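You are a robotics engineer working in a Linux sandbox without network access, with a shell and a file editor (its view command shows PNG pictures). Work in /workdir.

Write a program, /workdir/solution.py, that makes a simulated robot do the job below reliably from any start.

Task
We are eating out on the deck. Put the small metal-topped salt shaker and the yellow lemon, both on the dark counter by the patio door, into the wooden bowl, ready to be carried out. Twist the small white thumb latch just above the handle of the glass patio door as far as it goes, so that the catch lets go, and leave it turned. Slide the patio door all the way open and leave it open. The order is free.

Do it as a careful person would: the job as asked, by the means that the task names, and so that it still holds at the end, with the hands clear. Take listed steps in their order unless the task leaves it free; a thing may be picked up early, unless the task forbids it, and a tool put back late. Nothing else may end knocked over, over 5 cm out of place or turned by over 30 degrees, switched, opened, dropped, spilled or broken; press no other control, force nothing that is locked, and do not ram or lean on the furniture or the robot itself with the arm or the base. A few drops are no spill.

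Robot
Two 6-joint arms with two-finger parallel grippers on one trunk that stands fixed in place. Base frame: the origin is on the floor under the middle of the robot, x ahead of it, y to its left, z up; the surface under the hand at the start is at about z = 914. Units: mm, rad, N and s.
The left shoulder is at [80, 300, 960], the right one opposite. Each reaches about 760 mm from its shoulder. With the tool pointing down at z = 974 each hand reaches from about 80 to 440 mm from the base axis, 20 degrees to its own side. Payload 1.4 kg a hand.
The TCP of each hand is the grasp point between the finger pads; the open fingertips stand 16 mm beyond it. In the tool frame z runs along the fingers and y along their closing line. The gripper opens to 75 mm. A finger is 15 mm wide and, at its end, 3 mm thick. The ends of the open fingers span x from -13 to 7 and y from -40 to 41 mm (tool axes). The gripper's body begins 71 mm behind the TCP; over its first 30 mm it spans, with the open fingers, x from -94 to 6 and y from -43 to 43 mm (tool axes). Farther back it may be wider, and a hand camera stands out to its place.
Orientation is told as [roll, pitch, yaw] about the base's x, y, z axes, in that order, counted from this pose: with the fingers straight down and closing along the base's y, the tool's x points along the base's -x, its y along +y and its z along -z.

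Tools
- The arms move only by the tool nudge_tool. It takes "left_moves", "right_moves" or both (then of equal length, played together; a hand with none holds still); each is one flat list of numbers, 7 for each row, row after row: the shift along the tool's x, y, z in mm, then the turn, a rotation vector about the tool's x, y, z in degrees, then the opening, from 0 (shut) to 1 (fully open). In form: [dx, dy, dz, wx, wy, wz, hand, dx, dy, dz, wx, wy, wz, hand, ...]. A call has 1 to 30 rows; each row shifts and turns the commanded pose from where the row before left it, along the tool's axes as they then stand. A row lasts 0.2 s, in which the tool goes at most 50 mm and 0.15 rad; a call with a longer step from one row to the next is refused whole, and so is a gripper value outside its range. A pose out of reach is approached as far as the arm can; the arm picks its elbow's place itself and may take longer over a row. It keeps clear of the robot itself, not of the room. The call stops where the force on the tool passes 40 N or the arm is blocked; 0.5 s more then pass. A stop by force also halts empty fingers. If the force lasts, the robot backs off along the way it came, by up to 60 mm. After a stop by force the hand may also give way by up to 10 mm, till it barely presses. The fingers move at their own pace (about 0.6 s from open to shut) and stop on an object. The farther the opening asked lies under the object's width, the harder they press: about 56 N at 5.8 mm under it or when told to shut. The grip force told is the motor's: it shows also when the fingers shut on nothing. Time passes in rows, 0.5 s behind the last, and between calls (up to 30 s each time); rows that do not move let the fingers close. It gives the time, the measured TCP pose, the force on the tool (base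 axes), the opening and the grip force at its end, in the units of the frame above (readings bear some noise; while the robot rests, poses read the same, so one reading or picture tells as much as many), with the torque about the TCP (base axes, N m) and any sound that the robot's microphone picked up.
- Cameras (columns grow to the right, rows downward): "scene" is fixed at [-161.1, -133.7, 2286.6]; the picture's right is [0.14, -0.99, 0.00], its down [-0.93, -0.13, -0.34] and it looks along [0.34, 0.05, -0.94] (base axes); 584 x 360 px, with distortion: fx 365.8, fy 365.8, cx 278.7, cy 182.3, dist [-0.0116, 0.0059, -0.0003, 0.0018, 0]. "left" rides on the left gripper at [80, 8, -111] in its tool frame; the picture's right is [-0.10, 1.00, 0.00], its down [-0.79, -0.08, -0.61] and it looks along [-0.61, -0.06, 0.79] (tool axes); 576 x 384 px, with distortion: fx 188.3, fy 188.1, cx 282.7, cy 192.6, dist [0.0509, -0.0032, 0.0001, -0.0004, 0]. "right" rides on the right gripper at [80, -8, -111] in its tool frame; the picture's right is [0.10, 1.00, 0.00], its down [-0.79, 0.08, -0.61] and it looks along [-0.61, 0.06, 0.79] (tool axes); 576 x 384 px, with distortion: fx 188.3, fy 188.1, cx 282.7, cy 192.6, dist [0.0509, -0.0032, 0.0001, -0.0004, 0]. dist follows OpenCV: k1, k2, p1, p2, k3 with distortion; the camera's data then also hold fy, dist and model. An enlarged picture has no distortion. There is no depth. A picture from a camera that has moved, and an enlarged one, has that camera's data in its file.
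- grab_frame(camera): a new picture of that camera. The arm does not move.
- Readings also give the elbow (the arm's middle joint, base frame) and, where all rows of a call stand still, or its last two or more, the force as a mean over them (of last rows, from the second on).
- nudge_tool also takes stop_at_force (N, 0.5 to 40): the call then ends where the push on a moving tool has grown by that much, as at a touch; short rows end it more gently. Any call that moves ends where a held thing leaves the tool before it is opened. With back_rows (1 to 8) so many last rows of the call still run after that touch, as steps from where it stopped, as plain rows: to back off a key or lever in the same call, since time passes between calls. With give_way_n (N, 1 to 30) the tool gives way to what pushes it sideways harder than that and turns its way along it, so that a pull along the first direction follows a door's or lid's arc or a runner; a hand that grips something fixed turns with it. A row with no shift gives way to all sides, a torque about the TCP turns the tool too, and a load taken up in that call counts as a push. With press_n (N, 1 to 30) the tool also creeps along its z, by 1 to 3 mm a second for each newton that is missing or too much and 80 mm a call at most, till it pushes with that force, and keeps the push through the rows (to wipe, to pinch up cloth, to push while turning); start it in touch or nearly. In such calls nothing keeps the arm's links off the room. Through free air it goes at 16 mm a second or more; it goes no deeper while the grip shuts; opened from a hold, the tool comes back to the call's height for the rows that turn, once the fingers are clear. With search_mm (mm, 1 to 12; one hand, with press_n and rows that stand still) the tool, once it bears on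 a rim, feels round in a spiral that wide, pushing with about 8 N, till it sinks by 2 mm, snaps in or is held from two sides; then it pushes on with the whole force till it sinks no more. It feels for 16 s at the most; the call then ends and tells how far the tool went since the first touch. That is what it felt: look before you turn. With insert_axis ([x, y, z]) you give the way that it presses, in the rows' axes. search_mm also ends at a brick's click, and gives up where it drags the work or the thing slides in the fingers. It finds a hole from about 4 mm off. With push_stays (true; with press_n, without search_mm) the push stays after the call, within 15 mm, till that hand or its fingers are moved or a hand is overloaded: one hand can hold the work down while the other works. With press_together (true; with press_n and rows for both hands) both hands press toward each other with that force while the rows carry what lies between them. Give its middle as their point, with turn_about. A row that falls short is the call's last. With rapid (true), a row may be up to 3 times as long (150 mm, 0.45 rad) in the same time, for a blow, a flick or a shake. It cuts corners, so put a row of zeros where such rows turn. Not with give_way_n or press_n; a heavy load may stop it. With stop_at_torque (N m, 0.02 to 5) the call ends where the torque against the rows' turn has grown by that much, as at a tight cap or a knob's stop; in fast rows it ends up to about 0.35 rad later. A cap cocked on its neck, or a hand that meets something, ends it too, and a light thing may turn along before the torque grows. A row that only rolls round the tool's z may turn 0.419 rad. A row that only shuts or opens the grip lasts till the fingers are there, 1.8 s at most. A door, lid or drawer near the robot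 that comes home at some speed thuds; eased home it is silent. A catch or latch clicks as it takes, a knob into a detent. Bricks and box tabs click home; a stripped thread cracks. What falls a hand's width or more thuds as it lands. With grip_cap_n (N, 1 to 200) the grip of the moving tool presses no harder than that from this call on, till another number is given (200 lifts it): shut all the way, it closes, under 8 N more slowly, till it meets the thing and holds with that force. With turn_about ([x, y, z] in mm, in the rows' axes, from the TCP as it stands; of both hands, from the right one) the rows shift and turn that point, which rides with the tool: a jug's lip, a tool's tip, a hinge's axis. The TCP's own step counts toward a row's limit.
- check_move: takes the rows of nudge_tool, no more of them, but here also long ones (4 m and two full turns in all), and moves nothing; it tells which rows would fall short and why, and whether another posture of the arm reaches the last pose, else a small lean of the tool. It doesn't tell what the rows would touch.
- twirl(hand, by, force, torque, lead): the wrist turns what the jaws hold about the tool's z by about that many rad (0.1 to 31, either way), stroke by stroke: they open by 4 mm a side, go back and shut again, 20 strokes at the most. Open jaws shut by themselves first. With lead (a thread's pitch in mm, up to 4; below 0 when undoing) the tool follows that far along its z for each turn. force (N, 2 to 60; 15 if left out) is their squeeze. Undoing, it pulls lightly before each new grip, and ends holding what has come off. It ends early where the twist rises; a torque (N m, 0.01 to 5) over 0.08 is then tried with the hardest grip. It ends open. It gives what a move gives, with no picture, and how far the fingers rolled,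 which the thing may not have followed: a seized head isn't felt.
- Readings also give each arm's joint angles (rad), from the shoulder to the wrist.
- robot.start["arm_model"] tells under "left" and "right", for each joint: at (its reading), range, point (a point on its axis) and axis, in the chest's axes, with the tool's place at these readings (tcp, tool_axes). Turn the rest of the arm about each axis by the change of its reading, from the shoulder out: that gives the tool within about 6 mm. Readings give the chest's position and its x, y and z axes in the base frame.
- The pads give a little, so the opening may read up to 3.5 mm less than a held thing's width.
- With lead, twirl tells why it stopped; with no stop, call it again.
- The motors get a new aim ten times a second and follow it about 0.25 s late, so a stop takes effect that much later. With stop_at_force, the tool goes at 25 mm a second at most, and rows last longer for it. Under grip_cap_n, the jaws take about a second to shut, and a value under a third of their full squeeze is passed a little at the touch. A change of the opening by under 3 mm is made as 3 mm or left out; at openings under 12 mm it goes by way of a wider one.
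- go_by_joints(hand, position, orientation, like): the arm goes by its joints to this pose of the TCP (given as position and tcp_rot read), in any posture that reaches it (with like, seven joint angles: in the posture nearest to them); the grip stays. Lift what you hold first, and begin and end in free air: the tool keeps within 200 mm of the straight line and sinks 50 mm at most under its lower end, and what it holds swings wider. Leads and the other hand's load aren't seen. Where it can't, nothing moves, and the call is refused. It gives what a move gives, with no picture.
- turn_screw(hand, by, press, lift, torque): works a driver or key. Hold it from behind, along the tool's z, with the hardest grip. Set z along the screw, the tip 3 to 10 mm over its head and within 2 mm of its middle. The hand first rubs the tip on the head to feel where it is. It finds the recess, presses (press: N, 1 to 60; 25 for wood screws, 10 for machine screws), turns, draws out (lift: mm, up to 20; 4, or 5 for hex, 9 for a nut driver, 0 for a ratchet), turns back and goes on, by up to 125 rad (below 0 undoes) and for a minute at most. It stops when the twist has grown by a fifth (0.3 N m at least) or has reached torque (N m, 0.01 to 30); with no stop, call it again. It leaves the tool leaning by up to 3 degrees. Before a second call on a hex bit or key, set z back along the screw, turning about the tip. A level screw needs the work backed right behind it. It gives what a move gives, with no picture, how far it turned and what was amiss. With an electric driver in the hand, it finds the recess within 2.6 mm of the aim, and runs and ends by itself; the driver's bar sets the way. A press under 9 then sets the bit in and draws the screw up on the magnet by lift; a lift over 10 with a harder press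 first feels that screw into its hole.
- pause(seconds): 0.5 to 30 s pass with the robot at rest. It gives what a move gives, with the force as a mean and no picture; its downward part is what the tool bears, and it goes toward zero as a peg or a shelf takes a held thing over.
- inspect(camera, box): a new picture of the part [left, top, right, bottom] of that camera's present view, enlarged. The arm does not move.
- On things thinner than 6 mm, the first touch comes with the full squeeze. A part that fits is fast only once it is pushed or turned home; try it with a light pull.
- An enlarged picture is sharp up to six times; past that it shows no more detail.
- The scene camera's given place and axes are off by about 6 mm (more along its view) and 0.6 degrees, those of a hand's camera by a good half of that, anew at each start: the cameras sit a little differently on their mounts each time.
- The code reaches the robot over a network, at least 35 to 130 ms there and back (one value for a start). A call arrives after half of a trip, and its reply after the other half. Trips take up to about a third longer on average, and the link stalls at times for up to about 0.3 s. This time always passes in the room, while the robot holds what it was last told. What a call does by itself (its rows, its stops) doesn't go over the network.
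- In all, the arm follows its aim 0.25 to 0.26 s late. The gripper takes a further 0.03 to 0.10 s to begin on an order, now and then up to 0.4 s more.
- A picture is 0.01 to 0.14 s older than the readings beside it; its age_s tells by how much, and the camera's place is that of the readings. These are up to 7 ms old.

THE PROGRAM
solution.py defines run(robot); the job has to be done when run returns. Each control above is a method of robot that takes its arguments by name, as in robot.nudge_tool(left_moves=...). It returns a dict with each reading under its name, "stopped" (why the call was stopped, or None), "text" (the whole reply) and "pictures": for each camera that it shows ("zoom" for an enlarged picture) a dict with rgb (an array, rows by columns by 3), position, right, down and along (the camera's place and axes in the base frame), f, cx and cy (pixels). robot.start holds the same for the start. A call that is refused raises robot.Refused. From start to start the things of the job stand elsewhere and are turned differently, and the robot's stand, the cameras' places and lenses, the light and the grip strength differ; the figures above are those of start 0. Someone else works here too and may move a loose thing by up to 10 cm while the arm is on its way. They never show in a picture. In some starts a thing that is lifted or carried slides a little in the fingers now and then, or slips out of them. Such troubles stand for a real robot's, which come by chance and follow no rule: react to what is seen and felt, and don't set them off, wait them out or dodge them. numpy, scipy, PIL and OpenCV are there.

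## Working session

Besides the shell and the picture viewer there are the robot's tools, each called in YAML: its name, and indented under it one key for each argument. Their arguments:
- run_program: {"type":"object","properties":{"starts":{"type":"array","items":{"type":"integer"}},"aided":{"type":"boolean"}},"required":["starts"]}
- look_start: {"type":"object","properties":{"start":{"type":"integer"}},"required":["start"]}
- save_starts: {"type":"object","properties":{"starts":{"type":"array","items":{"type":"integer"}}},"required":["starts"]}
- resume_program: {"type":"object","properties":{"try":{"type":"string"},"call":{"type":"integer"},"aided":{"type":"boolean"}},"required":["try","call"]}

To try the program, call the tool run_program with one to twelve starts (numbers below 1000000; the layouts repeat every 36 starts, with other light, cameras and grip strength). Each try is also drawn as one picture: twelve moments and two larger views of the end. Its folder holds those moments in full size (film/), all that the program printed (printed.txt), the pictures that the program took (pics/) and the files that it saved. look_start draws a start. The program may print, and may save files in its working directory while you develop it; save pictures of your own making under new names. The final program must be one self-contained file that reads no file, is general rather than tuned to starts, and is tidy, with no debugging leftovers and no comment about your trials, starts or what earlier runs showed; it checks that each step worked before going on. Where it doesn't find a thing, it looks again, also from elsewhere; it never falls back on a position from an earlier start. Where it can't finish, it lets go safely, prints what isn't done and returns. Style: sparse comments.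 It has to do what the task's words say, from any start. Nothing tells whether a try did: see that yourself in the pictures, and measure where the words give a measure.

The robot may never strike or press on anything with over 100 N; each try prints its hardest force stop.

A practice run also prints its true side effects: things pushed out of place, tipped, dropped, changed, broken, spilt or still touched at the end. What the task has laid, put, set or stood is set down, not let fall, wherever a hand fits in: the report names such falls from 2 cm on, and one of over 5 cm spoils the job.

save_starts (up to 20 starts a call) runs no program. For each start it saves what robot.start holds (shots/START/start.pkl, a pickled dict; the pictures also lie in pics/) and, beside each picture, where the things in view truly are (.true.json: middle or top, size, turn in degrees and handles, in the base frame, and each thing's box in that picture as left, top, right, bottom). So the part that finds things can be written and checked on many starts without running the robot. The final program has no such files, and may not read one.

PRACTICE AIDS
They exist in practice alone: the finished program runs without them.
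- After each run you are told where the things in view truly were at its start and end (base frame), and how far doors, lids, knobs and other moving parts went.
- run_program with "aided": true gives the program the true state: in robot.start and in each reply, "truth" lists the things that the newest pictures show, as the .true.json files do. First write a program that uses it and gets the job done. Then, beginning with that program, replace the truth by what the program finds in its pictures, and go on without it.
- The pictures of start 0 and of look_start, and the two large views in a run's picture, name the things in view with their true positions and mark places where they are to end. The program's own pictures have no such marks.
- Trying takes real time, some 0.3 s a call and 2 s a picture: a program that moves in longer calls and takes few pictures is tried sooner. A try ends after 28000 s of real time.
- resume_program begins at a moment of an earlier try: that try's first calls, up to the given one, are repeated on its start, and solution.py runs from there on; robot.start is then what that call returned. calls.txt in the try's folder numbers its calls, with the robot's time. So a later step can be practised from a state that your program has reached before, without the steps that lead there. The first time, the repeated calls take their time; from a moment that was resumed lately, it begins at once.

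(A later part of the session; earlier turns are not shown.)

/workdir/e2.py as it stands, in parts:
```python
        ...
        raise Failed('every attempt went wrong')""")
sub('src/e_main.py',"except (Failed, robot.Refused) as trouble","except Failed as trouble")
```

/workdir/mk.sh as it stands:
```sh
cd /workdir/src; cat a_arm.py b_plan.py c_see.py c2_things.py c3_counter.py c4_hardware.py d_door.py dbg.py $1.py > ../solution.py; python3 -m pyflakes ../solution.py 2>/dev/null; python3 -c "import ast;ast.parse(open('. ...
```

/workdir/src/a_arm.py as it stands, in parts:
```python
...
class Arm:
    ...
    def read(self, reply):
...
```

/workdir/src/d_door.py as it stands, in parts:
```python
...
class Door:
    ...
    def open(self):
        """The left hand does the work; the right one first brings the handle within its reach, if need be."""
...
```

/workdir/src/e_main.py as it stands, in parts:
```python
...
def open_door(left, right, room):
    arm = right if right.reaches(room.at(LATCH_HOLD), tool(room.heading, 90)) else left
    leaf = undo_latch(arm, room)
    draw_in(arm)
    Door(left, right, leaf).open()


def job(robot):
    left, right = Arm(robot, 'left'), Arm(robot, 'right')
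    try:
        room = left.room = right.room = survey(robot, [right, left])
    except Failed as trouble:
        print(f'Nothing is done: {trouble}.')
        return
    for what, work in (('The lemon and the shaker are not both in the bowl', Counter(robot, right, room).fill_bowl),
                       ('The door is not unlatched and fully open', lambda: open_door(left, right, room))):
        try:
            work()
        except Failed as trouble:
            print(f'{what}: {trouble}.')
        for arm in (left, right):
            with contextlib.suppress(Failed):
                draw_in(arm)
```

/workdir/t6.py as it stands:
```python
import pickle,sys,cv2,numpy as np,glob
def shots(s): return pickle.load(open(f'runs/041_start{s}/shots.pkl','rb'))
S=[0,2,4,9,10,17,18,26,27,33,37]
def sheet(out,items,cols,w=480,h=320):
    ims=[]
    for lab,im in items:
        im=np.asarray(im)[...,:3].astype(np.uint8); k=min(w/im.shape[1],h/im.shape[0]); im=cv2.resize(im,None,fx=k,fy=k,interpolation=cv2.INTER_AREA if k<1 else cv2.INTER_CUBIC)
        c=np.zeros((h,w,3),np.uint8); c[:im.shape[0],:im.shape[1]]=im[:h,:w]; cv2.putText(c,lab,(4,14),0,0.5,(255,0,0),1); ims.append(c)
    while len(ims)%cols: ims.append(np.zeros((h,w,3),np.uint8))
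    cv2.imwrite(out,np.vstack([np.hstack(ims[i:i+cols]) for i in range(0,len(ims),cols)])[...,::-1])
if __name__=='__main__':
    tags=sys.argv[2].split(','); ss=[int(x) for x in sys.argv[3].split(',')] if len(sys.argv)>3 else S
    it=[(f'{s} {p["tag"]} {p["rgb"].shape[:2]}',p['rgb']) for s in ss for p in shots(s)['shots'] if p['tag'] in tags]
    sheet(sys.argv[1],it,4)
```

run_program:
  starts: [5004,5005,5006,5007,5008,5009,5012,5013,5014,5021,5025,5032]

```text
start 5004: the program ran to its end; ended at 339 s after 230 calls; force stops 4, the hardest at 43 N; side effects: none; picture: runs/062_start5004/film.png
truly, at the start (base frame, mm): salt shaker middle [359.0, -577.0, 958.0], turned -38.0 degrees; wooden bowl middle [131.0, -691.0, 970.0], turned 84.0 degrees; lemon middle [406.0, -753.0, 942.0], turned -28.0 degrees; patio door latch middle [621.0, -102.0, 1132.0], turned to -0.0 degrees (shut 0.0, open 50.0); patio door middle [648.0, 297.0, 993.0], slid to 0.0 (shut 0.0, open 740.0); tumbler middle [300.0, -818.0, 960.0], turned -90.0 degrees
truly, at the end (base frame, mm): salt shaker middle [115.0, -706.0, 966.0], turned -116.0 degrees; wooden bowl middle [132.0, -692.0, 970.0], turned 82.0 degrees; lemon middle [150.0, -673.0, 950.0], turned -42.0 degrees; patio door latch middle [621.0, 635.0, 1141.0], turned to 49.9 degrees (shut 0.0, open 50.0); patio door middle [648.0, 1037.0, 993.0], slid to 740.0 (shut 0.0, open 740.0); tumbler middle [300.0, -818.0, 960.0], turned -90.0 degrees; fan wall switch middle [583.0, -796.0, 1092.0], turned to 6.0 degrees (shut -6.0, open 6.0); cookbook middle [405.0, -766.0, 1468.0], turned -91.0 degrees
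truly, parts that move: patio door latch turns from 0 (shut) to 50 (open) degrees: -0 at the start, -0 to 50 on the way, 49.9 at the end; patio door slides from 0 (shut) to 740 (open) mm: 0 at the start, 0 to 740 on the way, 740 at the end; fan wall switch turns from -6 (shut) to 6 (open) degrees: 6 at the start, 6 to 6 on the way, 6 at the end; counter light switch turns from -6 (shut) to 6 (open) degrees: 6 at the start, 6 to 6 on the way, 6 at the end; middle counter drawer slides from 0 (shut) to 400 (open) mm: 0 at the start, 0 to 0 on the way, 0 at the end

start 5005: the program ran to its end; ended at 572 s after 374 calls; force stops 11, the hardest at 52 N; side effects: none; picture: runs/062_start5005/film.png
truly, at the start (base frame, mm): salt shaker middle [353.0, -574.0, 958.0], turned 8.0 degrees; wooden bowl middle [189.0, -690.0, 970.0], turned 169.0 degrees; lemon middle [394.0, -708.0, 942.0], turned 116.0 degrees; patio door middle [698.0, 297.0, 993.0], slid to 0.0 (shut 0.0, open 740.0); tumbler middle [310.0, -850.0, 960.0], turned -90.0 degrees; top counter drawer middle [253.0, -827.0, 802.0], slid to 0.0 (shut 0.0, open 400.0)
truly, at the end (base frame, mm): salt shaker middle [209.0, -693.0, 966.0], turned 18.0 degrees; wooden bowl middle [187.0, -689.0, 970.0], turned 170.0 degrees; lemon middle [163.0, -683.0, 950.0], turned 74.0 degrees; patio door latch middle [671.0, 635.0, 1141.0], turned to 49.9 degrees (shut 0.0, open 50.0); patio door middle [698.0, 1037.0, 993.0], slid to 740.0 (shut 0.0, open 740.0); tumbler middle [310.0, -850.0, 960.0], turned -90.0 degrees
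truly, parts that move: patio door slides from 0 (shut) to 740 (open) mm: 0 at the start, 0 to 740 on the way, 740 at the end; top counter drawer slides from 0 (shut) to 400 (open) mm: 0 at the start, 0 to 0 on the way, 0 at the end; counter light switch turns from -6 (shut) to 6 (open) degrees: 6 at the start, 6 to 6 on the way, 6 at the end; fan wall switch turns from -6 (shut) to 6 (open) degrees: 6 at the start, 6 to 6 on the way, 6 at the end; patio door latch turns from 0 (shut) to 50 (open) degrees: -0 at the start, -0 to 50 on the way, 49.9 at the end

start 5006: the program ran to its end; ended at 611 s after 405 calls; force stops 21, the hardest at 58 N; side effects: none; picture: runs/062_start5006/film.png
truly, at the start (base frame, mm): salt shaker middle [431.0, -607.0, 958.0], turned -53.0 degrees; wooden bowl middle [187.0, -656.0, 970.0], turned 88.0 degrees; lemon middle [476.0, -781.0, 942.0], turned 85.0 degrees; patio door latch middle [721.0, -152.0, 1132.0], turned to -0.0 degrees (shut 0.0, open 50.0); patio door middle [748.0, 247.0, 993.0], slid to 0.0 (shut 0.0, open 740.0)
truly, at the end (base frame, mm): salt shaker middle [207.0, -663.0, 966.0], turned -63.0 degrees; wooden bowl middle [187.0, -656.0, 970.0], turned 88.0 degrees; lemon middle [166.0, -640.0, 952.0], turned 70.0 degrees; patio door latch middle [721.0, 585.0, 1141.0], turned to 49.9 degrees (shut 0.0, open 50.0); patio door middle [748.0, 987.0, 993.0], slid to 740.0 (shut 0.0, open 740.0)
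truly, parts that move: patio door latch turns from 0 (shut) to 50 (open) degrees: -0 at the start, -0 to 50 on the way, 49.9 at the end; patio door slides from 0 (shut) to 740 (open) mm: 0 at the start, 0 to 740 on the way, 740 at the end; top counter drawer slides from 0 (shut) to 400 (open) mm: 0 at the start, 0 to 0 on the way, 0 at the end; fan wall switch turns from -6 (shut) to 6 (open) degrees: 6 at the start, 6 to 6 on the way, 6 at the end; counter light switch turns from -6 (shut) to 6 (open) degrees: 6 at the start, 6 to 6 on the way, 6 at the end; middle counter drawer slides from 0 (shut) to 400 (open) mm: 0 at the start, 0 to 0 on the way, 0 at the end

start 5007: the program ran to its end; ended at 621 s after 408 calls; force stops 10, the hardest at 46 N; side effects: none; picture: runs/062_start5007/film.png
truly, at the start (base frame, mm): salt shaker middle [462.0, -584.0, 958.0], turned 118.0 degrees; wooden bowl middle [205.0, -695.0, 970.0], turned -174.0 degrees; lemon middle [485.0, -776.0, 942.0], turned 66.0 degrees; patio door latch middle [721.0, -152.0, 1132.0], turned to -0.0 degrees (shut 0.0, open 50.0); patio door middle [748.0, 247.0, 993.0], slid to 0.0 (shut 0.0, open 740.0); tumbler middle [345.0, -900.0, 960.0], turned -90.0 degrees; top counter drawer middle [303.0, -877.0, 802.0], slid to 0.0 (shut 0.0, open 400.0)
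truly, at the end (base frame, mm): salt shaker middle [228.0, -694.0, 966.0], turned 114.0 degrees; wooden bowl middle [205.0, -695.0, 970.0], turned -175.0 degrees; lemon middle [180.0, -686.0, 952.0], turned 104.0 degrees; patio door latch middle [721.0, 585.0, 1141.0], turned to 49.9 degrees (shut 0.0, open 50.0); patio door middle [748.0, 987.0, 993.0], slid to 740.0 (shut 0.0, open 740.0)
truly, parts that move: patio door latch turns from 0 (shut) to 50 (open) degrees: -0 at the start, -0 to 50 on the way, 49.9 at the end; patio door slides from 0 (shut) to 740 (open) mm: 0 at the start, 0 to 740 on the way, 740 at the end; top counter drawer slides from 0 (shut) to 400 (open) mm: 0 at the start, 0 to 0 on the way, 0 at the end; fan wall switch turns from -6 (shut) to 6 (open) degrees: 6 at the start, 6 to 6 on the way, 6 at the end; counter light switch turns from -6 (shut) to 6 (open) degrees: 6 at the start, 6 to 6 on the way, 6 at the end; middle counter drawer slides from 0 (shut) to 400 (open) mm: 0 at the start, 0 to 0 on the way, 0 at the end

start 5008: the program ran to its end; ended at 483 s after 312 calls; force stops 19, the hardest at 53 N; side effects: none; picture: runs/062_start5008/film.png
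truly, at the start (base frame, mm): salt shaker middle [383.0, -540.0, 958.0], turned -157.0 degrees; wooden bowl middle [166.0, -670.0, 970.0], turned 48.0 degrees; lemon middle [413.0, -734.0, 942.0], turned -18.0 degrees; patio door latch middle [671.0, -102.0, 1132.0], turned to -0.0 degrees (shut 0.0, open 50.0); patio door middle [698.0, 297.0, 993.0], slid to 0.0 (shut 0.0, open 740.0)
truly, at the end (base frame, mm): salt shaker middle [125.0, -766.0, 966.0], turned 108.0 degrees; wooden bowl middle [142.0, -751.0, 970.0], turned 44.0 degrees; lemon middle [164.0, -737.0, 950.0], turned -49.0 degrees; patio door latch middle [671.0, 635.0, 1141.0], turned to 49.9 degrees (shut 0.0, open 50.0); patio door middle [698.0, 1037.0, 993.0], slid to 740.0 (shut 0.0, open 740.0)
truly, parts that move: patio door latch turns from 0 (shut) to 50 (open) degrees: -0 at the start, -0 to 50 on the way, 49.9 at the end; patio door slides from 0 (shut) to 740 (open) mm: 0 at the start, 0 to 740 on the way, 740 at the end; fan wall switch turns from -6 (shut) to 6 (open) degrees: 6 at the start, 6 to 6 on the way, 6 at the end; counter light switch turns from -6 (shut) to 6 (open) degrees: 6 at the start, 6 to 6 on the way, 6 at the end

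start 5009: the program ran to its end; ended at 508 s after 333 calls; force stops 10, the hardest at 47 N; side effects: none; picture: runs/062_start5009/film.png
truly, at the start (base frame, mm): salt shaker middle [448.0, -596.0, 958.0], turned 21.0 degrees; wooden bowl middle [255.0, -690.0, 970.0], turned -123.0 degrees; lemon middle [456.0, -739.0, 942.0], turned -92.0 degrees; patio door latch middle [671.0, -102.0, 1132.0], turned to -0.0 degrees (shut 0.0, open 50.0); patio door middle [698.0, 297.0, 993.0], slid to 0.0 (shut 0.0, open 740.0); top counter drawer middle [253.0, -827.0, 802.0], slid to 0.0 (shut 0.0, open 400.0); tumbler middle [350.0, -888.0, 960.0], turned -90.0 degrees
truly, at the end (base frame, mm): salt shaker middle [276.0, -699.0, 966.0], turned 38.0 degrees; wooden bowl middle [254.0, -692.0, 970.0], turned -119.0 degrees; lemon middle [230.0, -684.0, 950.0], turned -103.0 degrees; patio door latch middle [671.0, 635.0, 1141.0], turned to 49.9 degrees (shut 0.0, open 50.0); patio door middle [698.0, 1037.0, 993.0], slid to 740.0 (shut 0.0, open 740.0)
truly, parts that move: patio door latch turns from 0 (shut) to 50 (open) degrees: -0 at the start, -0 to 50 on the way, 49.9 at the end; patio door slides from 0 (shut) to 740 (open) mm: 0 at the start, 0 to 740 on the way, 740 at the end; top counter drawer slides from 0 (shut) to 400 (open) mm: 0 at the start, 0 to 0 on the way, 0 at the end; fan wall switch turns from -6 (shut) to 6 (open) degrees: 6 at the start, 6 to 6 on the way, 6 at the end; counter light switch turns from -6 (shut) to 6 (open) degrees: 6 at the start, 6 to 6 on the way, 6 at the end; middle counter drawer slides from 0 (shut) to 400 (open) mm: 0 at the start, 0 to 0 on the way, 0 at the end

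start 5012: the program ran to its end; ended at 329 s after 223 calls; force stops 10, the hardest at 53 N; side effects: none; picture: runs/062_start5012/film.png
truly, at the start (base frame, mm): salt shaker middle [378.0, -517.0, 958.0], turned 165.0 degrees; wooden bowl middle [179.0, -683.0, 970.0], turned -99.0 degrees; lemon middle [389.0, -723.0, 942.0], turned 87.0 degrees; patio door latch middle [671.0, -102.0, 1132.0], turned to -0.0 degrees (shut 0.0, open 50.0); patio door middle [698.0, 297.0, 993.0], slid to 0.0 (shut 0.0, open 740.0); top counter drawer middle [253.0, -827.0, 802.0], slid to 0.0 (shut 0.0, open 400.0); tumbler middle [350.0, -901.0, 960.0], turned -90.0 degrees
truly, at the end (base frame, mm): salt shaker middle [155.0, -689.0, 967.0], turned 50.0 degrees; wooden bowl middle [178.0, -683.0, 970.0], turned -99.0 degrees; lemon middle [199.0, -669.0, 951.0], turned 118.0 degrees; patio door latch middle [671.0, 635.0, 1141.0], turned to 49.9 degrees (shut 0.0, open 50.0); patio door middle [698.0, 1037.0, 993.0], slid to 740.0 (shut 0.0, open 740.0)
truly, parts that move: patio door latch turns from 0 (shut) to 50 (open) degrees: -0 at the start, -0 to 50 on the way, 49.9 at the end; patio door slides from 0 (shut) to 740 (open) mm: 0 at the start, 0 to 740 on the way, 740 at the end; top counter drawer slides from 0 (shut) to 400 (open) mm: 0 at the start, 0 to 0 on the way, 0 at the end; fan wall switch turns from -6 (shut) to 6 (open) degrees: 6 at the start, 6 to 6 on the way, 6 at the end; counter light switch turns from -6 (shut) to 6 (open) degrees: 6 at the start, 6 to 6 on the way, 6 at the end; middle counter drawer slides from 0 (shut) to 400 (open) mm: 0 at the start, 0 to 0 on the way, 0 at the end

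start 5013: the program ran to its end; ended at 467 s after 296 calls; force stops 6, the hardest at 46 N; side effects: none; picture: runs/062_start5013/film.png
truly, at the start (base frame, mm): salt shaker middle [405.0, -635.0, 958.0], turned 87.0 degrees; wooden bowl middle [185.0, -666.0, 970.0], turned -115.0 degrees; lemon middle [438.0, -712.0, 942.0], turned 14.0 degrees; patio door latch middle [671.0, -152.0, 1132.0], turned to -0.0 degrees (shut 0.0, open 50.0); patio door middle [698.0, 247.0, 993.0], slid to 0.0 (shut 0.0, open 740.0)
truly, at the end (base frame, mm): salt shaker middle [287.0, -634.0, 966.0], turned 104.0 degrees; wooden bowl middle [264.0, -637.0, 970.0], turned -111.0 degrees; lemon middle [239.0, -647.0, 950.0], turned -58.0 degrees; patio door latch middle [671.0, 585.0, 1141.0], turned to 49.9 degrees (shut 0.0, open 50.0); patio door middle [698.0, 987.0, 993.0], slid to 740.0 (shut 0.0, open 740.0)
truly, parts that move: patio door latch turns from 0 (shut) to 50 (open) degrees: -0 at the start, -0 to 50 on the way, 49.9 at the end; patio door slides from 0 (shut) to 740 (open) mm: 0 at the start, 0 to 740 on the way, 740 at the end; top counter drawer slides from 0 (shut) to 400 (open) mm: 0 at the start, 0 to 0 on the way, 0 at the end; fan wall switch turns from -6 (shut) to 6 (open) degrees: 6 at the start, 6 to 6 on the way, 6 at the end; counter light switch turns from -6 (shut) to 6 (open) degrees: 6 at the start, 6 to 6 on the way, 6 at the end
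Trying again: the shaker is not where it was.
Trying again: the shaker is not where it was.

start 5014: the program ran to its end; ended at 393 s after 268 calls; force stops 3, the hardest at 45 N; side effects: none; picture: runs/062_start5014/film.png
truly, at the start (base frame, mm): salt shaker middle [427.0, -575.0, 958.0], turned 115.0 degrees; wooden bowl middle [160.0, -658.0, 970.0], turned 13.0 degrees; lemon middle [351.0, -738.0, 942.0], turned 111.0 degrees; patio door latch middle [671.0, -102.0, 1132.0], turned to -0.0 degrees (shut 0.0, open 50.0); patio door middle [698.0, 297.0, 993.0], slid to 0.0 (shut 0.0, open 740.0)
truly, at the end (base frame, mm): salt shaker middle [183.0, -662.0, 966.0], turned 120.0 degrees; wooden bowl middle [160.0, -658.0, 970.0], turned 13.0 degrees; lemon middle [135.0, -654.0, 952.0], turned 88.0 degrees; patio door latch middle [671.0, 635.0, 1141.0], turned to 49.9 degrees (shut 0.0, open 50.0); patio door middle [698.0, 1037.0, 993.0], slid to 740.0 (shut 0.0, open 740.0)
truly, parts that move: patio door latch turns from 0 (shut) to 50 (open) degrees: -0 at the start, -0 to 50 on the way, 49.9 at the end; patio door slides from 0 (shut) to 740 (open) mm: 0 at the start, 0 to 740 on the way, 740 at the end; top counter drawer slides from 0 (shut) to 400 (open) mm: 0 at the start, 0 to 0 on the way, 0 at the end; middle counter drawer slides from 0 (shut) to 400 (open) mm: 0 at the start, 0 to 0 on the way, 0 at the end; fan wall switch turns from -6 (shut) to 6 (open) degrees: 6 at the start, 6 to 6 on the way, 6 at the end; counter light switch turns from -6 (shut) to 6 (open) degrees: 6 at the start, 6 to 6 on the way, 6 at the end

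start 5021: the program ran to its end; ended at 317 s after 218 calls; force stops 7, the hardest at 47 N; side effects: none; picture: runs/062_start5021/film.png
truly, at the start (base frame, mm): salt shaker middle [601.0, -99.0, 958.0], turned 49.0 degrees; wooden bowl middle [515.0, -315.0, 970.0], turned -28.0 degrees; lemon middle [723.0, -201.0, 942.0], turned -114.0 degrees; patio door latch middle [546.0, 402.0, 1132.0], turned to -0.0 degrees (shut 0.0, open 50.0); patio door middle [283.0, 704.0, 993.0], slid to 0.0 (shut 0.0, open 740.0)
truly, at the end (base frame, mm): salt shaker middle [523.0, -294.0, 966.0], turned 92.0 degrees; wooden bowl middle [515.0, -315.0, 970.0], turned -28.0 degrees; lemon middle [514.0, -340.0, 951.0], turned -9.0 degrees; patio door latch middle [25.0, 923.0, 1141.0], turned to 49.9 degrees (shut 0.0, open 50.0); patio door middle [-240.0, 1227.0, 993.0], slid to 740.0 (shut 0.0, open 740.0)
truly, parts that move: patio door latch turns from 0 (shut) to 50 (open) degrees: -0 at the start, -0 to 50 on the way, 49.9 at the end; patio door slides from 0 (shut) to 740 (open) mm: 0 at the start, 0 to 740 on the way, 740 at the end; top counter drawer slides from 0 (shut) to 400 (open) mm: 0 at the start, 0 to 0 on the way, 0 at the end; fan wall switch turns from -6 (shut) to 6 (open) degrees: 6 at the start, 6 to 6 on the way, 6 at the end; counter light switch turns from -6 (shut) to 6 (open) degrees: 6 at the start, 6 to 6 on the way, 6 at the end
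Trying again: the hand met something on its way down.

start 5025: the program ran to its end; ended at 536 s after 361 calls; force stops 6, the hardest at 42 N; side effects: none; picture: runs/062_start5025/film.png
truly, at the start (base frame, mm): salt shaker middle [360.0, -679.0, 958.0], turned 16.0 degrees; wooden bowl middle [212.0, -696.0, 970.0], turned 170.0 degrees; lemon middle [417.0, -794.0, 942.0], turned -35.0 degrees; patio door latch middle [671.0, -152.0, 1132.0], turned to -0.0 degrees (shut 0.0, open 50.0); patio door middle [698.0, 247.0, 993.0], slid to 0.0 (shut 0.0, open 740.0); top counter drawer middle [253.0, -877.0, 802.0], slid to 0.0 (shut 0.0, open 400.0)
truly, at the end (base frame, mm): salt shaker middle [192.0, -702.0, 968.0], turned 65.0 degrees; wooden bowl middle [212.0, -696.0, 970.0], turned 170.0 degrees; lemon middle [236.0, -691.0, 951.0], turned -72.0 degrees; patio door latch middle [671.0, 585.0, 1141.0], turned to 49.9 degrees (shut 0.0, open 50.0); patio door middle [698.0, 987.0, 993.0], slid to 740.0 (shut 0.0, open 740.0)
truly, parts that move: patio door latch turns from 0 (shut) to 50 (open) degrees: -0 at the start, -0 to 50 on the way, 49.9 at the end; patio door slides from 0 (shut) to 740 (open) mm: 0 at the start, 0 to 740 on the way, 740 at the end; top counter drawer slides from 0 (shut) to 400 (open) mm: 0 at the start, 0 to 0 on the way, 0 at the end; fan wall switch turns from -6 (shut) to 6 (open) degrees: 6 at the start, 6 to 6 on the way, 6 at the end; counter light switch turns from -6 (shut) to 6 (open) degrees: 6 at the start, 6 to 6 on the way, 6 at the end; middle counter drawer slides from 0 (shut) to 400 (open) mm: 0 at the start, 0 to 0 on the way, 0 at the end
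Trying again: the shaker slipped from the fingers.
Trying again: the shaker is not where it was.
Trying again: the lemon is not where it was.

start 5032: the program ran to its end; ended at 419 s after 282 calls; force stops 9, the hardest at 45 N; side effects: none; picture: runs/062_start5032/film.png
truly, at the start (base frame, mm): salt shaker middle [366.0, -665.0, 958.0], turned 144.0 degrees; wooden bowl middle [101.0, -704.0, 970.0], turned -93.0 degrees; lemon middle [350.0, -779.0, 942.0], turned 148.0 degrees; patio door middle [648.0, 247.0, 993.0], slid to 0.0 (shut 0.0, open 740.0); tumbler middle [300.0, -932.0, 960.0], turned -90.0 degrees
truly, at the end (base frame, mm): salt shaker middle [83.0, -718.0, 966.0], turned 70.0 degrees; wooden bowl middle [101.0, -704.0, 970.0], turned -93.0 degrees; lemon middle [115.0, -683.0, 951.0], turned 128.0 degrees; patio door latch middle [621.0, 585.0, 1141.0], turned to 49.9 degrees (shut 0.0, open 50.0); patio door middle [648.0, 987.0, 993.0], slid to 740.0 (shut 0.0, open 740.0)
truly, parts that move: patio door slides from 0 (shut) to 740 (open) mm: 0 at the start, 0 to 740 on the way, 740 at the end; patio door latch turns from 0 (shut) to 50 (open) degrees: -0 at the start, -0 to 50 on the way, 49.9 at the end; top counter drawer slides from 0 (shut) to 400 (open) mm: 0 at the start, 0 to 0 on the way, 0 at the end; fan wall switch turns from -6 (shut) to 6 (open) degrees: 6 at the start, 6 to 6 on the way, 6 at the end; counter light switch turns from -6 (shut) to 6 (open) degrees: 6 at the start, 6 to 6 on the way, 6 at the end
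```

```bash
cd /workdir; cmp solution.py fin_062.py && echo same; ls runs/062_start5021 runs/062_start5021/pics | head -60; head -75 runs/062_start5021/calls.txt | tr '\n' ';'
```

```text
same
runs/062_start5021:
calls.txt
film
film.png
pics
printed.txt
solution.py

runs/062_start5021/pics:
000_left.json
000_left.png
000_right.json
000_right.png
000_scene.json
000_scene.png
005_zoom.json
005_zoom.png
007_right.json
007_right.png
010_right.json
010_right.png
012_right.json
012_right.png
015_right.json
015_right.png
020_right.json
020_right.png
030_right.json
030_right.png
035_right.json
035_right.png
049_right.json
049_right.png
051_right.json
051_right.png
054_right.json
054_right.png
059_right.json
059_right.png
066_right.json
066_right.png
070_right.json
070_right.png
078_right.json
078_right.png
082_right.json
082_right.png
093_right.json
093_right.png
100_left.json
100_left.png
103_left.json
103_left.png
120_left.json
120_left.png
126_left.json
126_left.png
1 2.6 s nudge_tool;2 4.7 s nudge_tool;3 6.9 s nudge_tool;4 7.0 s inspect;5 10.0 s nudge_tool;6 10.1 s grab_frame;7 13.4 s nudge_tool;8 13.6 s grab_frame;9 17.1 s nudge_tool;10 17.2 s grab_frame;11 21.8 s nudge_tool;12 21.9 s grab_frame;13 22.9 s nudge_tool;14 23.9 s nudge_tool;15 24.7 s nudge_tool;16 25.5 s nudge_tool;17 25.6 s grab_frame;18 26.5 s nudge_tool;19 27.3 s nudge_tool;20 28.5 s nudge_tool;21 29.3 s nudge_tool;22 32.1 s nudge_tool;23 34.5 s nudge_tool;24 38.4 s nudge_tool;25 38.5 s grab_frame;26 40.1 s nudge_tool;27 41.3 s nudge_tool;28 42.1 s nudge_tool;29 42.2 s grab_frame;30 44.1 s nudge_tool;31 45.3 s nudge_tool;32 46.3 s nudge_tool;33 47.3 s nudge_tool;34 48.1 s nudge_tool;35 48.9 s nudge_tool;36 50.9 s nudge_tool;37 53.0 s nudge_tool;38 54.0 s nudge_tool;39 56.6 s nudge_tool;40 56.7 s grab_frame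;41 60.4 s nudge_tool;42 60.5 s grab_frame;43 62.2 s nudge_tool;44 62.3 s grab_frame;45 63.3 s nudge_tool;46 64.3 s nudge_tool;47 65.1 s nudge_tool;48 65.9 s nudge_tool;49 66.0 s grab_frame;50 67.3 s nudge_tool;51 71.1 s nudge_tool;52 72.7 s nudge_tool;53 75.5 s nudge_tool;54 75.6 s grab_frame;55 78.4 s nudge_tool;56 79.4 s nudge_tool;57 79.5 s grab_frame;58 81.3 s nudge_tool;59 82.5 s nudge_tool;60 83.3 s go_by_joints;61 85.0 s nudge_tool;62 85.8 s go_by_joints;63 88.4 s nudge_tool;64 88.5 s grab_frame;65 91.3 s nudge_tool;66 92.3 s nudge_tool;67 92.4 s grab_frame;68 94.3 s nudge_tool;69 95.5 s nudge_tool;70 96.5 s nudge_tool;71 97.5 s nudge_tool;72 99.1 s nudge_tool;73 100.7 s nudge_tool;74 101.7 s nudge_tool;75 106.6 s nudge_tool;
```

View /workdir/runs/062_start5008/film.png

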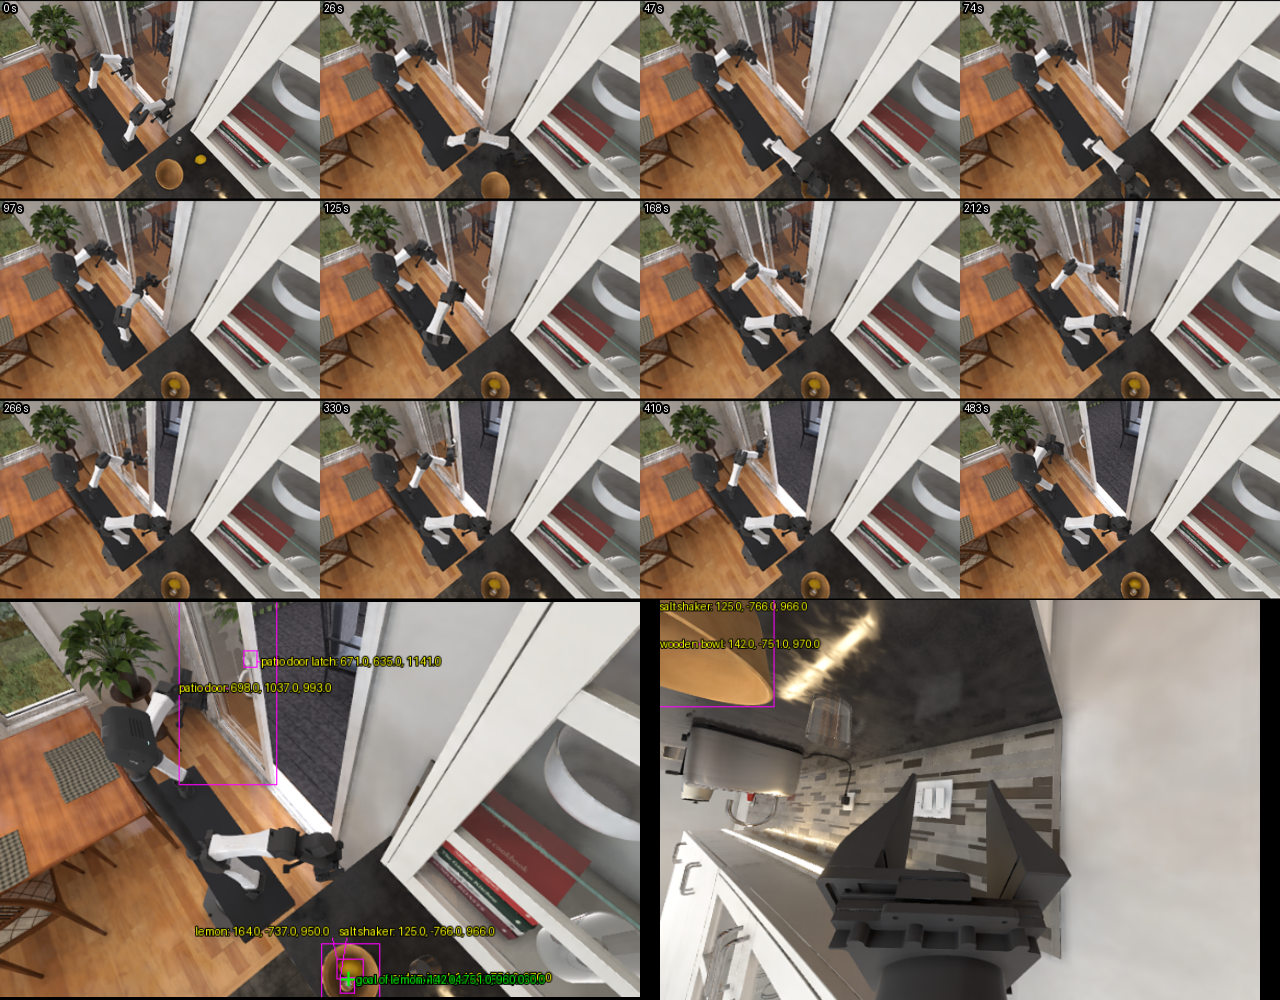

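```bash
cd /workdir && cat > pm.py <<'E'
import sys,glob,cv2,numpy as np
from t6 import sheet
it=[]
for a in sys.argv[1:]:
    r,idx=a.split(':'); fs=sorted(glob.glob(f'runs/{r[:3]}_start{r[4:]}/pics/*.png'))
    for i in eval(f'[*{idx}]' if idx.startswith('range') else f'[{idx}]'): it.append((r+' '+fs[i].split('/')[-1],cv2.imread(fs[i])[...,::-1].copy()))
sheet('v/a.png',it,3,480,320)
E
python3 pm.py 062_5021:range\(10,19\); ls runs/062_start5013/pics/*.png | xargs -n1 basename | tr '\n' ' '; ls runs/062_start5025/pics/*.png | xargs -n1 basename | tr '\n' ' '
```

```text
000_left.png 000_right.png 000_scene.png 005_zoom.png 007_right.png 010_right.png 012_right.png 015_right.png 017_right.png 025_zoom.png 027_right.png 030_right.png 032_right.png 035_right.png 040_right.png 047_right.png 050_right.png 062_right.png 065_right.png 067_right.png 075_zoom.png 077_right.png 080_right.png 082_right.png 085_right.png 089_right.png 100_right.png 104_right.png 117_right.png 123_right.png 125_right.png 141_right.png 147_left.png 000_left.png 000_right.png 000_scene.png 005_zoom.png 008_right.png 010_right.png 013_right.png 015_right.png 018_right.png 023_right.png 036_zoom.png 039_zoom.png 041_right.png 044_right.png 046_right.png 049_right.png 051_right.png 055_right.png 063_zoom.png 065_zoom.png 068_zoom.png 071_right.png 073_right.png 076_right.png 078_right.png 082_right.png 090_zoom.png 092_zoom.png 095_right.png 097_right.png 100_right.png 102_right.png 104_right.png 108_right.png 124_right.png 126_right.png 132_right.png 140_right.png 143_right.png 154_right.png 157_right.png 159_right.png 162_right.png 168_right.png 172_right.png 185_right.png 190_right.png 194_right.png 209_right.png 214_right.png 268_left.png 270_left.png 272_left.png 
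```

View /workdir/v/a.png

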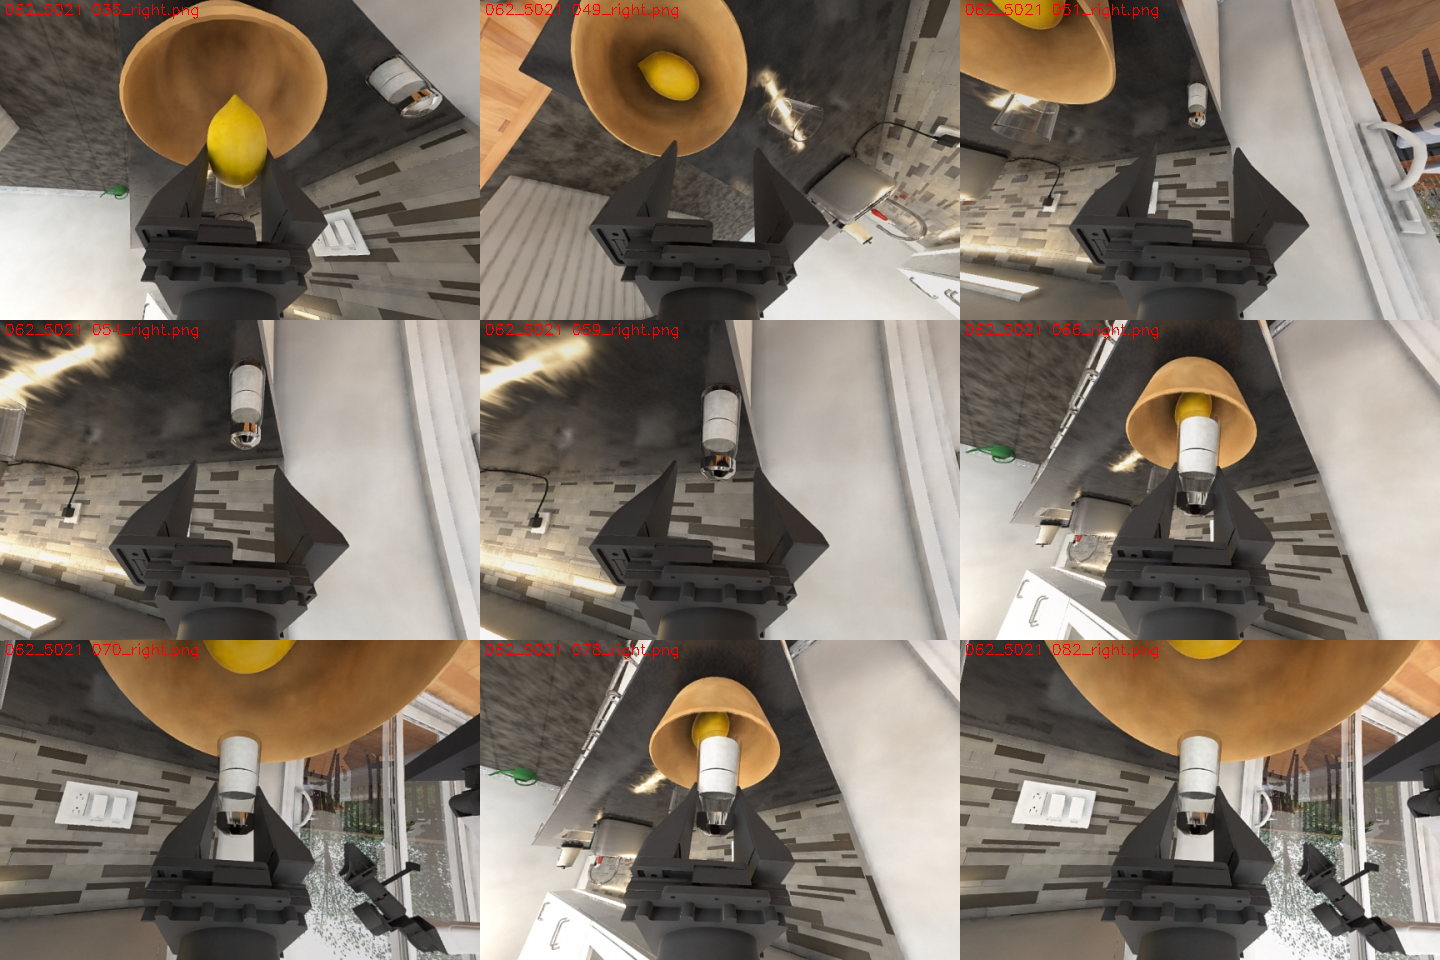

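```bash
cd /workdir && python3 - <<'E'
s=open('src/e_main.py').read()
old=""",
                       ('The door is not unlatched and fully open', lambda: open_door(left, right, room))):"""
assert old in s
open('src/x21.py','w').write(s.replace(old,",):"))
E
sh mk.sh x21; python3 pm.py 062_5013:6,7,8,9,10,17,18,19,20
```

```text
(no output)
```

View /workdir/v/a.png

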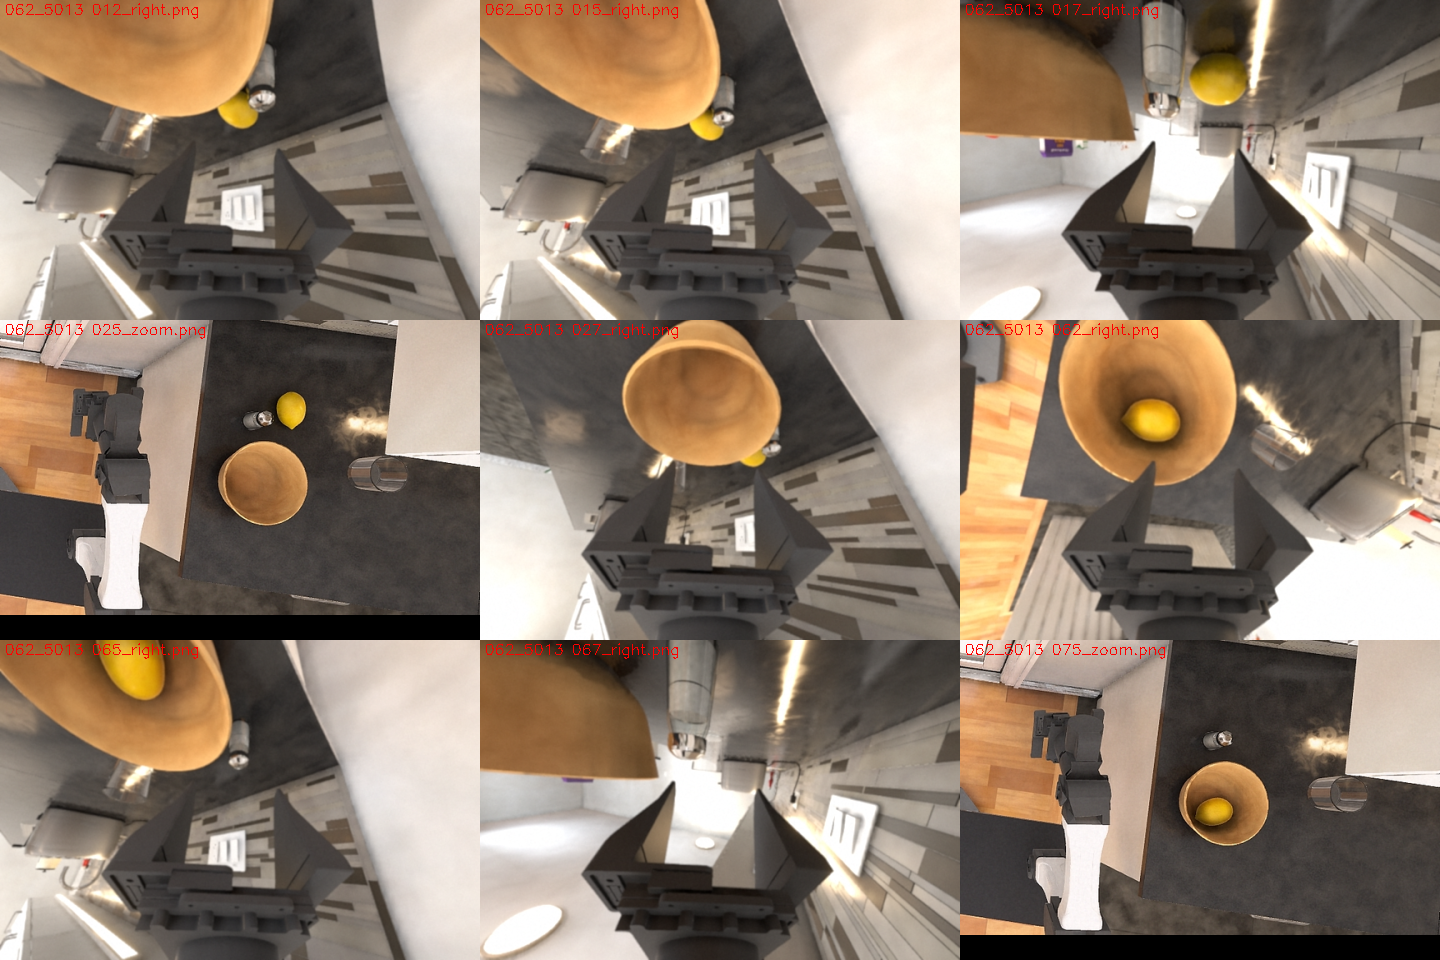

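run_program:
  starts: [5021,5013,5025]

```text
start 5021: the program ran to its end; ended at 98 s after 69 calls; force stops 0; side effects: patio door was not taken as far as it goes; picture: runs/063_start5021/film.png
truly, at the start (base frame, mm): salt shaker middle [601.0, -99.0, 958.0], turned 49.0 degrees; wooden bowl middle [515.0, -315.0, 970.0], turned -28.0 degrees; lemon middle [723.0, -201.0, 942.0], turned -114.0 degrees; patio door latch middle [546.0, 402.0, 1132.0], turned to -0.0 degrees (shut 0.0, open 50.0); patio door middle [283.0, 704.0, 993.0], slid to 0.0 (shut 0.0, open 740.0)
truly, at the end (base frame, mm): salt shaker middle [514.0, -293.0, 966.0], turned 95.0 degrees; wooden bowl middle [515.0, -315.0, 970.0], turned -29.0 degrees; lemon middle [524.0, -337.0, 951.0], turned 9.0 degrees; patio door latch middle [546.0, 402.0, 1132.0], turned to -0.0 degrees (shut 0.0, open 50.0); patio door middle [283.0, 704.0, 993.0], slid to 0.0 (shut 0.0, open 740.0)
truly, parts that move: patio door latch turns from 0 (shut) to 50 (open) degrees: -0 at the start, -0 to -0 on the way, -0 at the end; patio door slides from 0 (shut) to 740 (open) mm: 0 at the start, 0 to 0 on the way, 0 at the end; top counter drawer slides from 0 (shut) to 400 (open) mm: 0 at the start, 0 to 0 on the way, 0 at the end; fan wall switch turns from -6 (shut) to 6 (open) degrees: 6 at the start, 6 to 6 on the way, 6 at the end; counter light switch turns from -6 (shut) to 6 (open) degrees: 6 at the start, 6 to 6 on the way, 6 at the end; middle counter drawer slides from 0 (shut) to 400 (open) mm: 0 at the start, 0 to 0 on the way, 0 at the end
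t 97.6 stops 0

start 5013: the program ran to its end; ended at 185 s after 132 calls; force stops 0; side effects: patio door was not taken as far as it goes; picture: runs/063_start5013/film.png
truly, at the start (base frame, mm): salt shaker middle [405.0, -635.0, 958.0], turned 87.0 degrees; wooden bowl middle [185.0, -666.0, 970.0], turned -115.0 degrees; lemon middle [438.0, -712.0, 942.0], turned 14.0 degrees; patio door latch middle [671.0, -152.0, 1132.0], turned to -0.0 degrees (shut 0.0, open 50.0); patio door middle [698.0, 247.0, 993.0], slid to 0.0 (shut 0.0, open 740.0)
truly, at the end (base frame, mm): salt shaker middle [168.0, -676.0, 966.0], turned -17.0 degrees; wooden bowl middle [187.0, -666.0, 970.0], turned -115.0 degrees; lemon middle [212.0, -658.0, 950.0], turned -72.0 degrees; patio door latch middle [671.0, -152.0, 1132.0], turned to -0.0 degrees (shut 0.0, open 50.0); patio door middle [698.0, 247.0, 993.0], slid to 0.0 (shut 0.0, open 740.0); tumbler middle [322.0, -900.0, 960.0], turned -90.0 degrees
truly, parts that move: patio door latch turns from 0 (shut) to 50 (open) degrees: -0 at the start, -0 to -0 on the way, -0 at the end; patio door slides from 0 (shut) to 740 (open) mm: 0 at the start, 0 to 0 on the way, 0 at the end; top counter drawer slides from 0 (shut) to 400 (open) mm: 0 at the start, 0 to 0 on the way, 0 at the end; fan wall switch turns from -6 (shut) to 6 (open) degrees: 6 at the start, 6 to 6 on the way, 6 at the end; counter light switch turns from -6 (shut) to 6 (open) degrees: 6 at the start, 6 to 6 on the way, 6 at the end
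Trying again: the lemon is not well in the grip.
Trying again: the lemon slipped from the fingers.
t 185.3 stops 2

start 5025: the program ran to its end; ended at 193 s after 131 calls; force stops 0; side effects: patio door was not taken as far as it goes; picture: runs/063_start5025/film.png
truly, at the start (base frame, mm): salt shaker middle [360.0, -679.0, 958.0], turned 16.0 degrees; wooden bowl middle [212.0, -696.0, 970.0], turned 170.0 degrees; lemon middle [417.0, -794.0, 942.0], turned -35.0 degrees; patio door latch middle [671.0, -152.0, 1132.0], turned to -0.0 degrees (shut 0.0, open 50.0); patio door middle [698.0, 247.0, 993.0], slid to 0.0 (shut 0.0, open 740.0); top counter drawer middle [253.0, -877.0, 802.0], slid to 0.0 (shut 0.0, open 400.0)
truly, at the end (base frame, mm): salt shaker middle [201.0, -718.0, 967.0], turned -31.0 degrees; wooden bowl middle [212.0, -696.0, 970.0], turned 170.0 degrees; lemon middle [228.0, -679.0, 950.0], turned -36.0 degrees; patio door latch middle [671.0, -152.0, 1132.0], turned to -0.0 degrees (shut 0.0, open 50.0); patio door middle [698.0, 247.0, 993.0], slid to 0.0 (shut 0.0, open 740.0)
truly, parts that move: patio door latch turns from 0 (shut) to 50 (open) degrees: -0 at the start, -0 to -0 on the way, -0 at the end; patio door slides from 0 (shut) to 740 (open) mm: 0 at the start, 0 to 0 on the way, 0 at the end; top counter drawer slides from 0 (shut) to 400 (open) mm: 0 at the start, 0 to 0 on the way, 0 at the end; fan wall switch turns from -6 (shut) to 6 (open) degrees: 6 at the start, 6 to 6 on the way, 6 at the end; counter light switch turns from -6 (shut) to 6 (open) degrees: 6 at the start, 6 to 6 on the way, 6 at the end; middle counter drawer slides from 0 (shut) to 400 (open) mm: 0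 at the start, 0 to 0 on the way, 0 at the end
Trying again: the shaker slipped from the fingers.
Trying again: the shaker is not where it was.
t 192.9 stops 1
```

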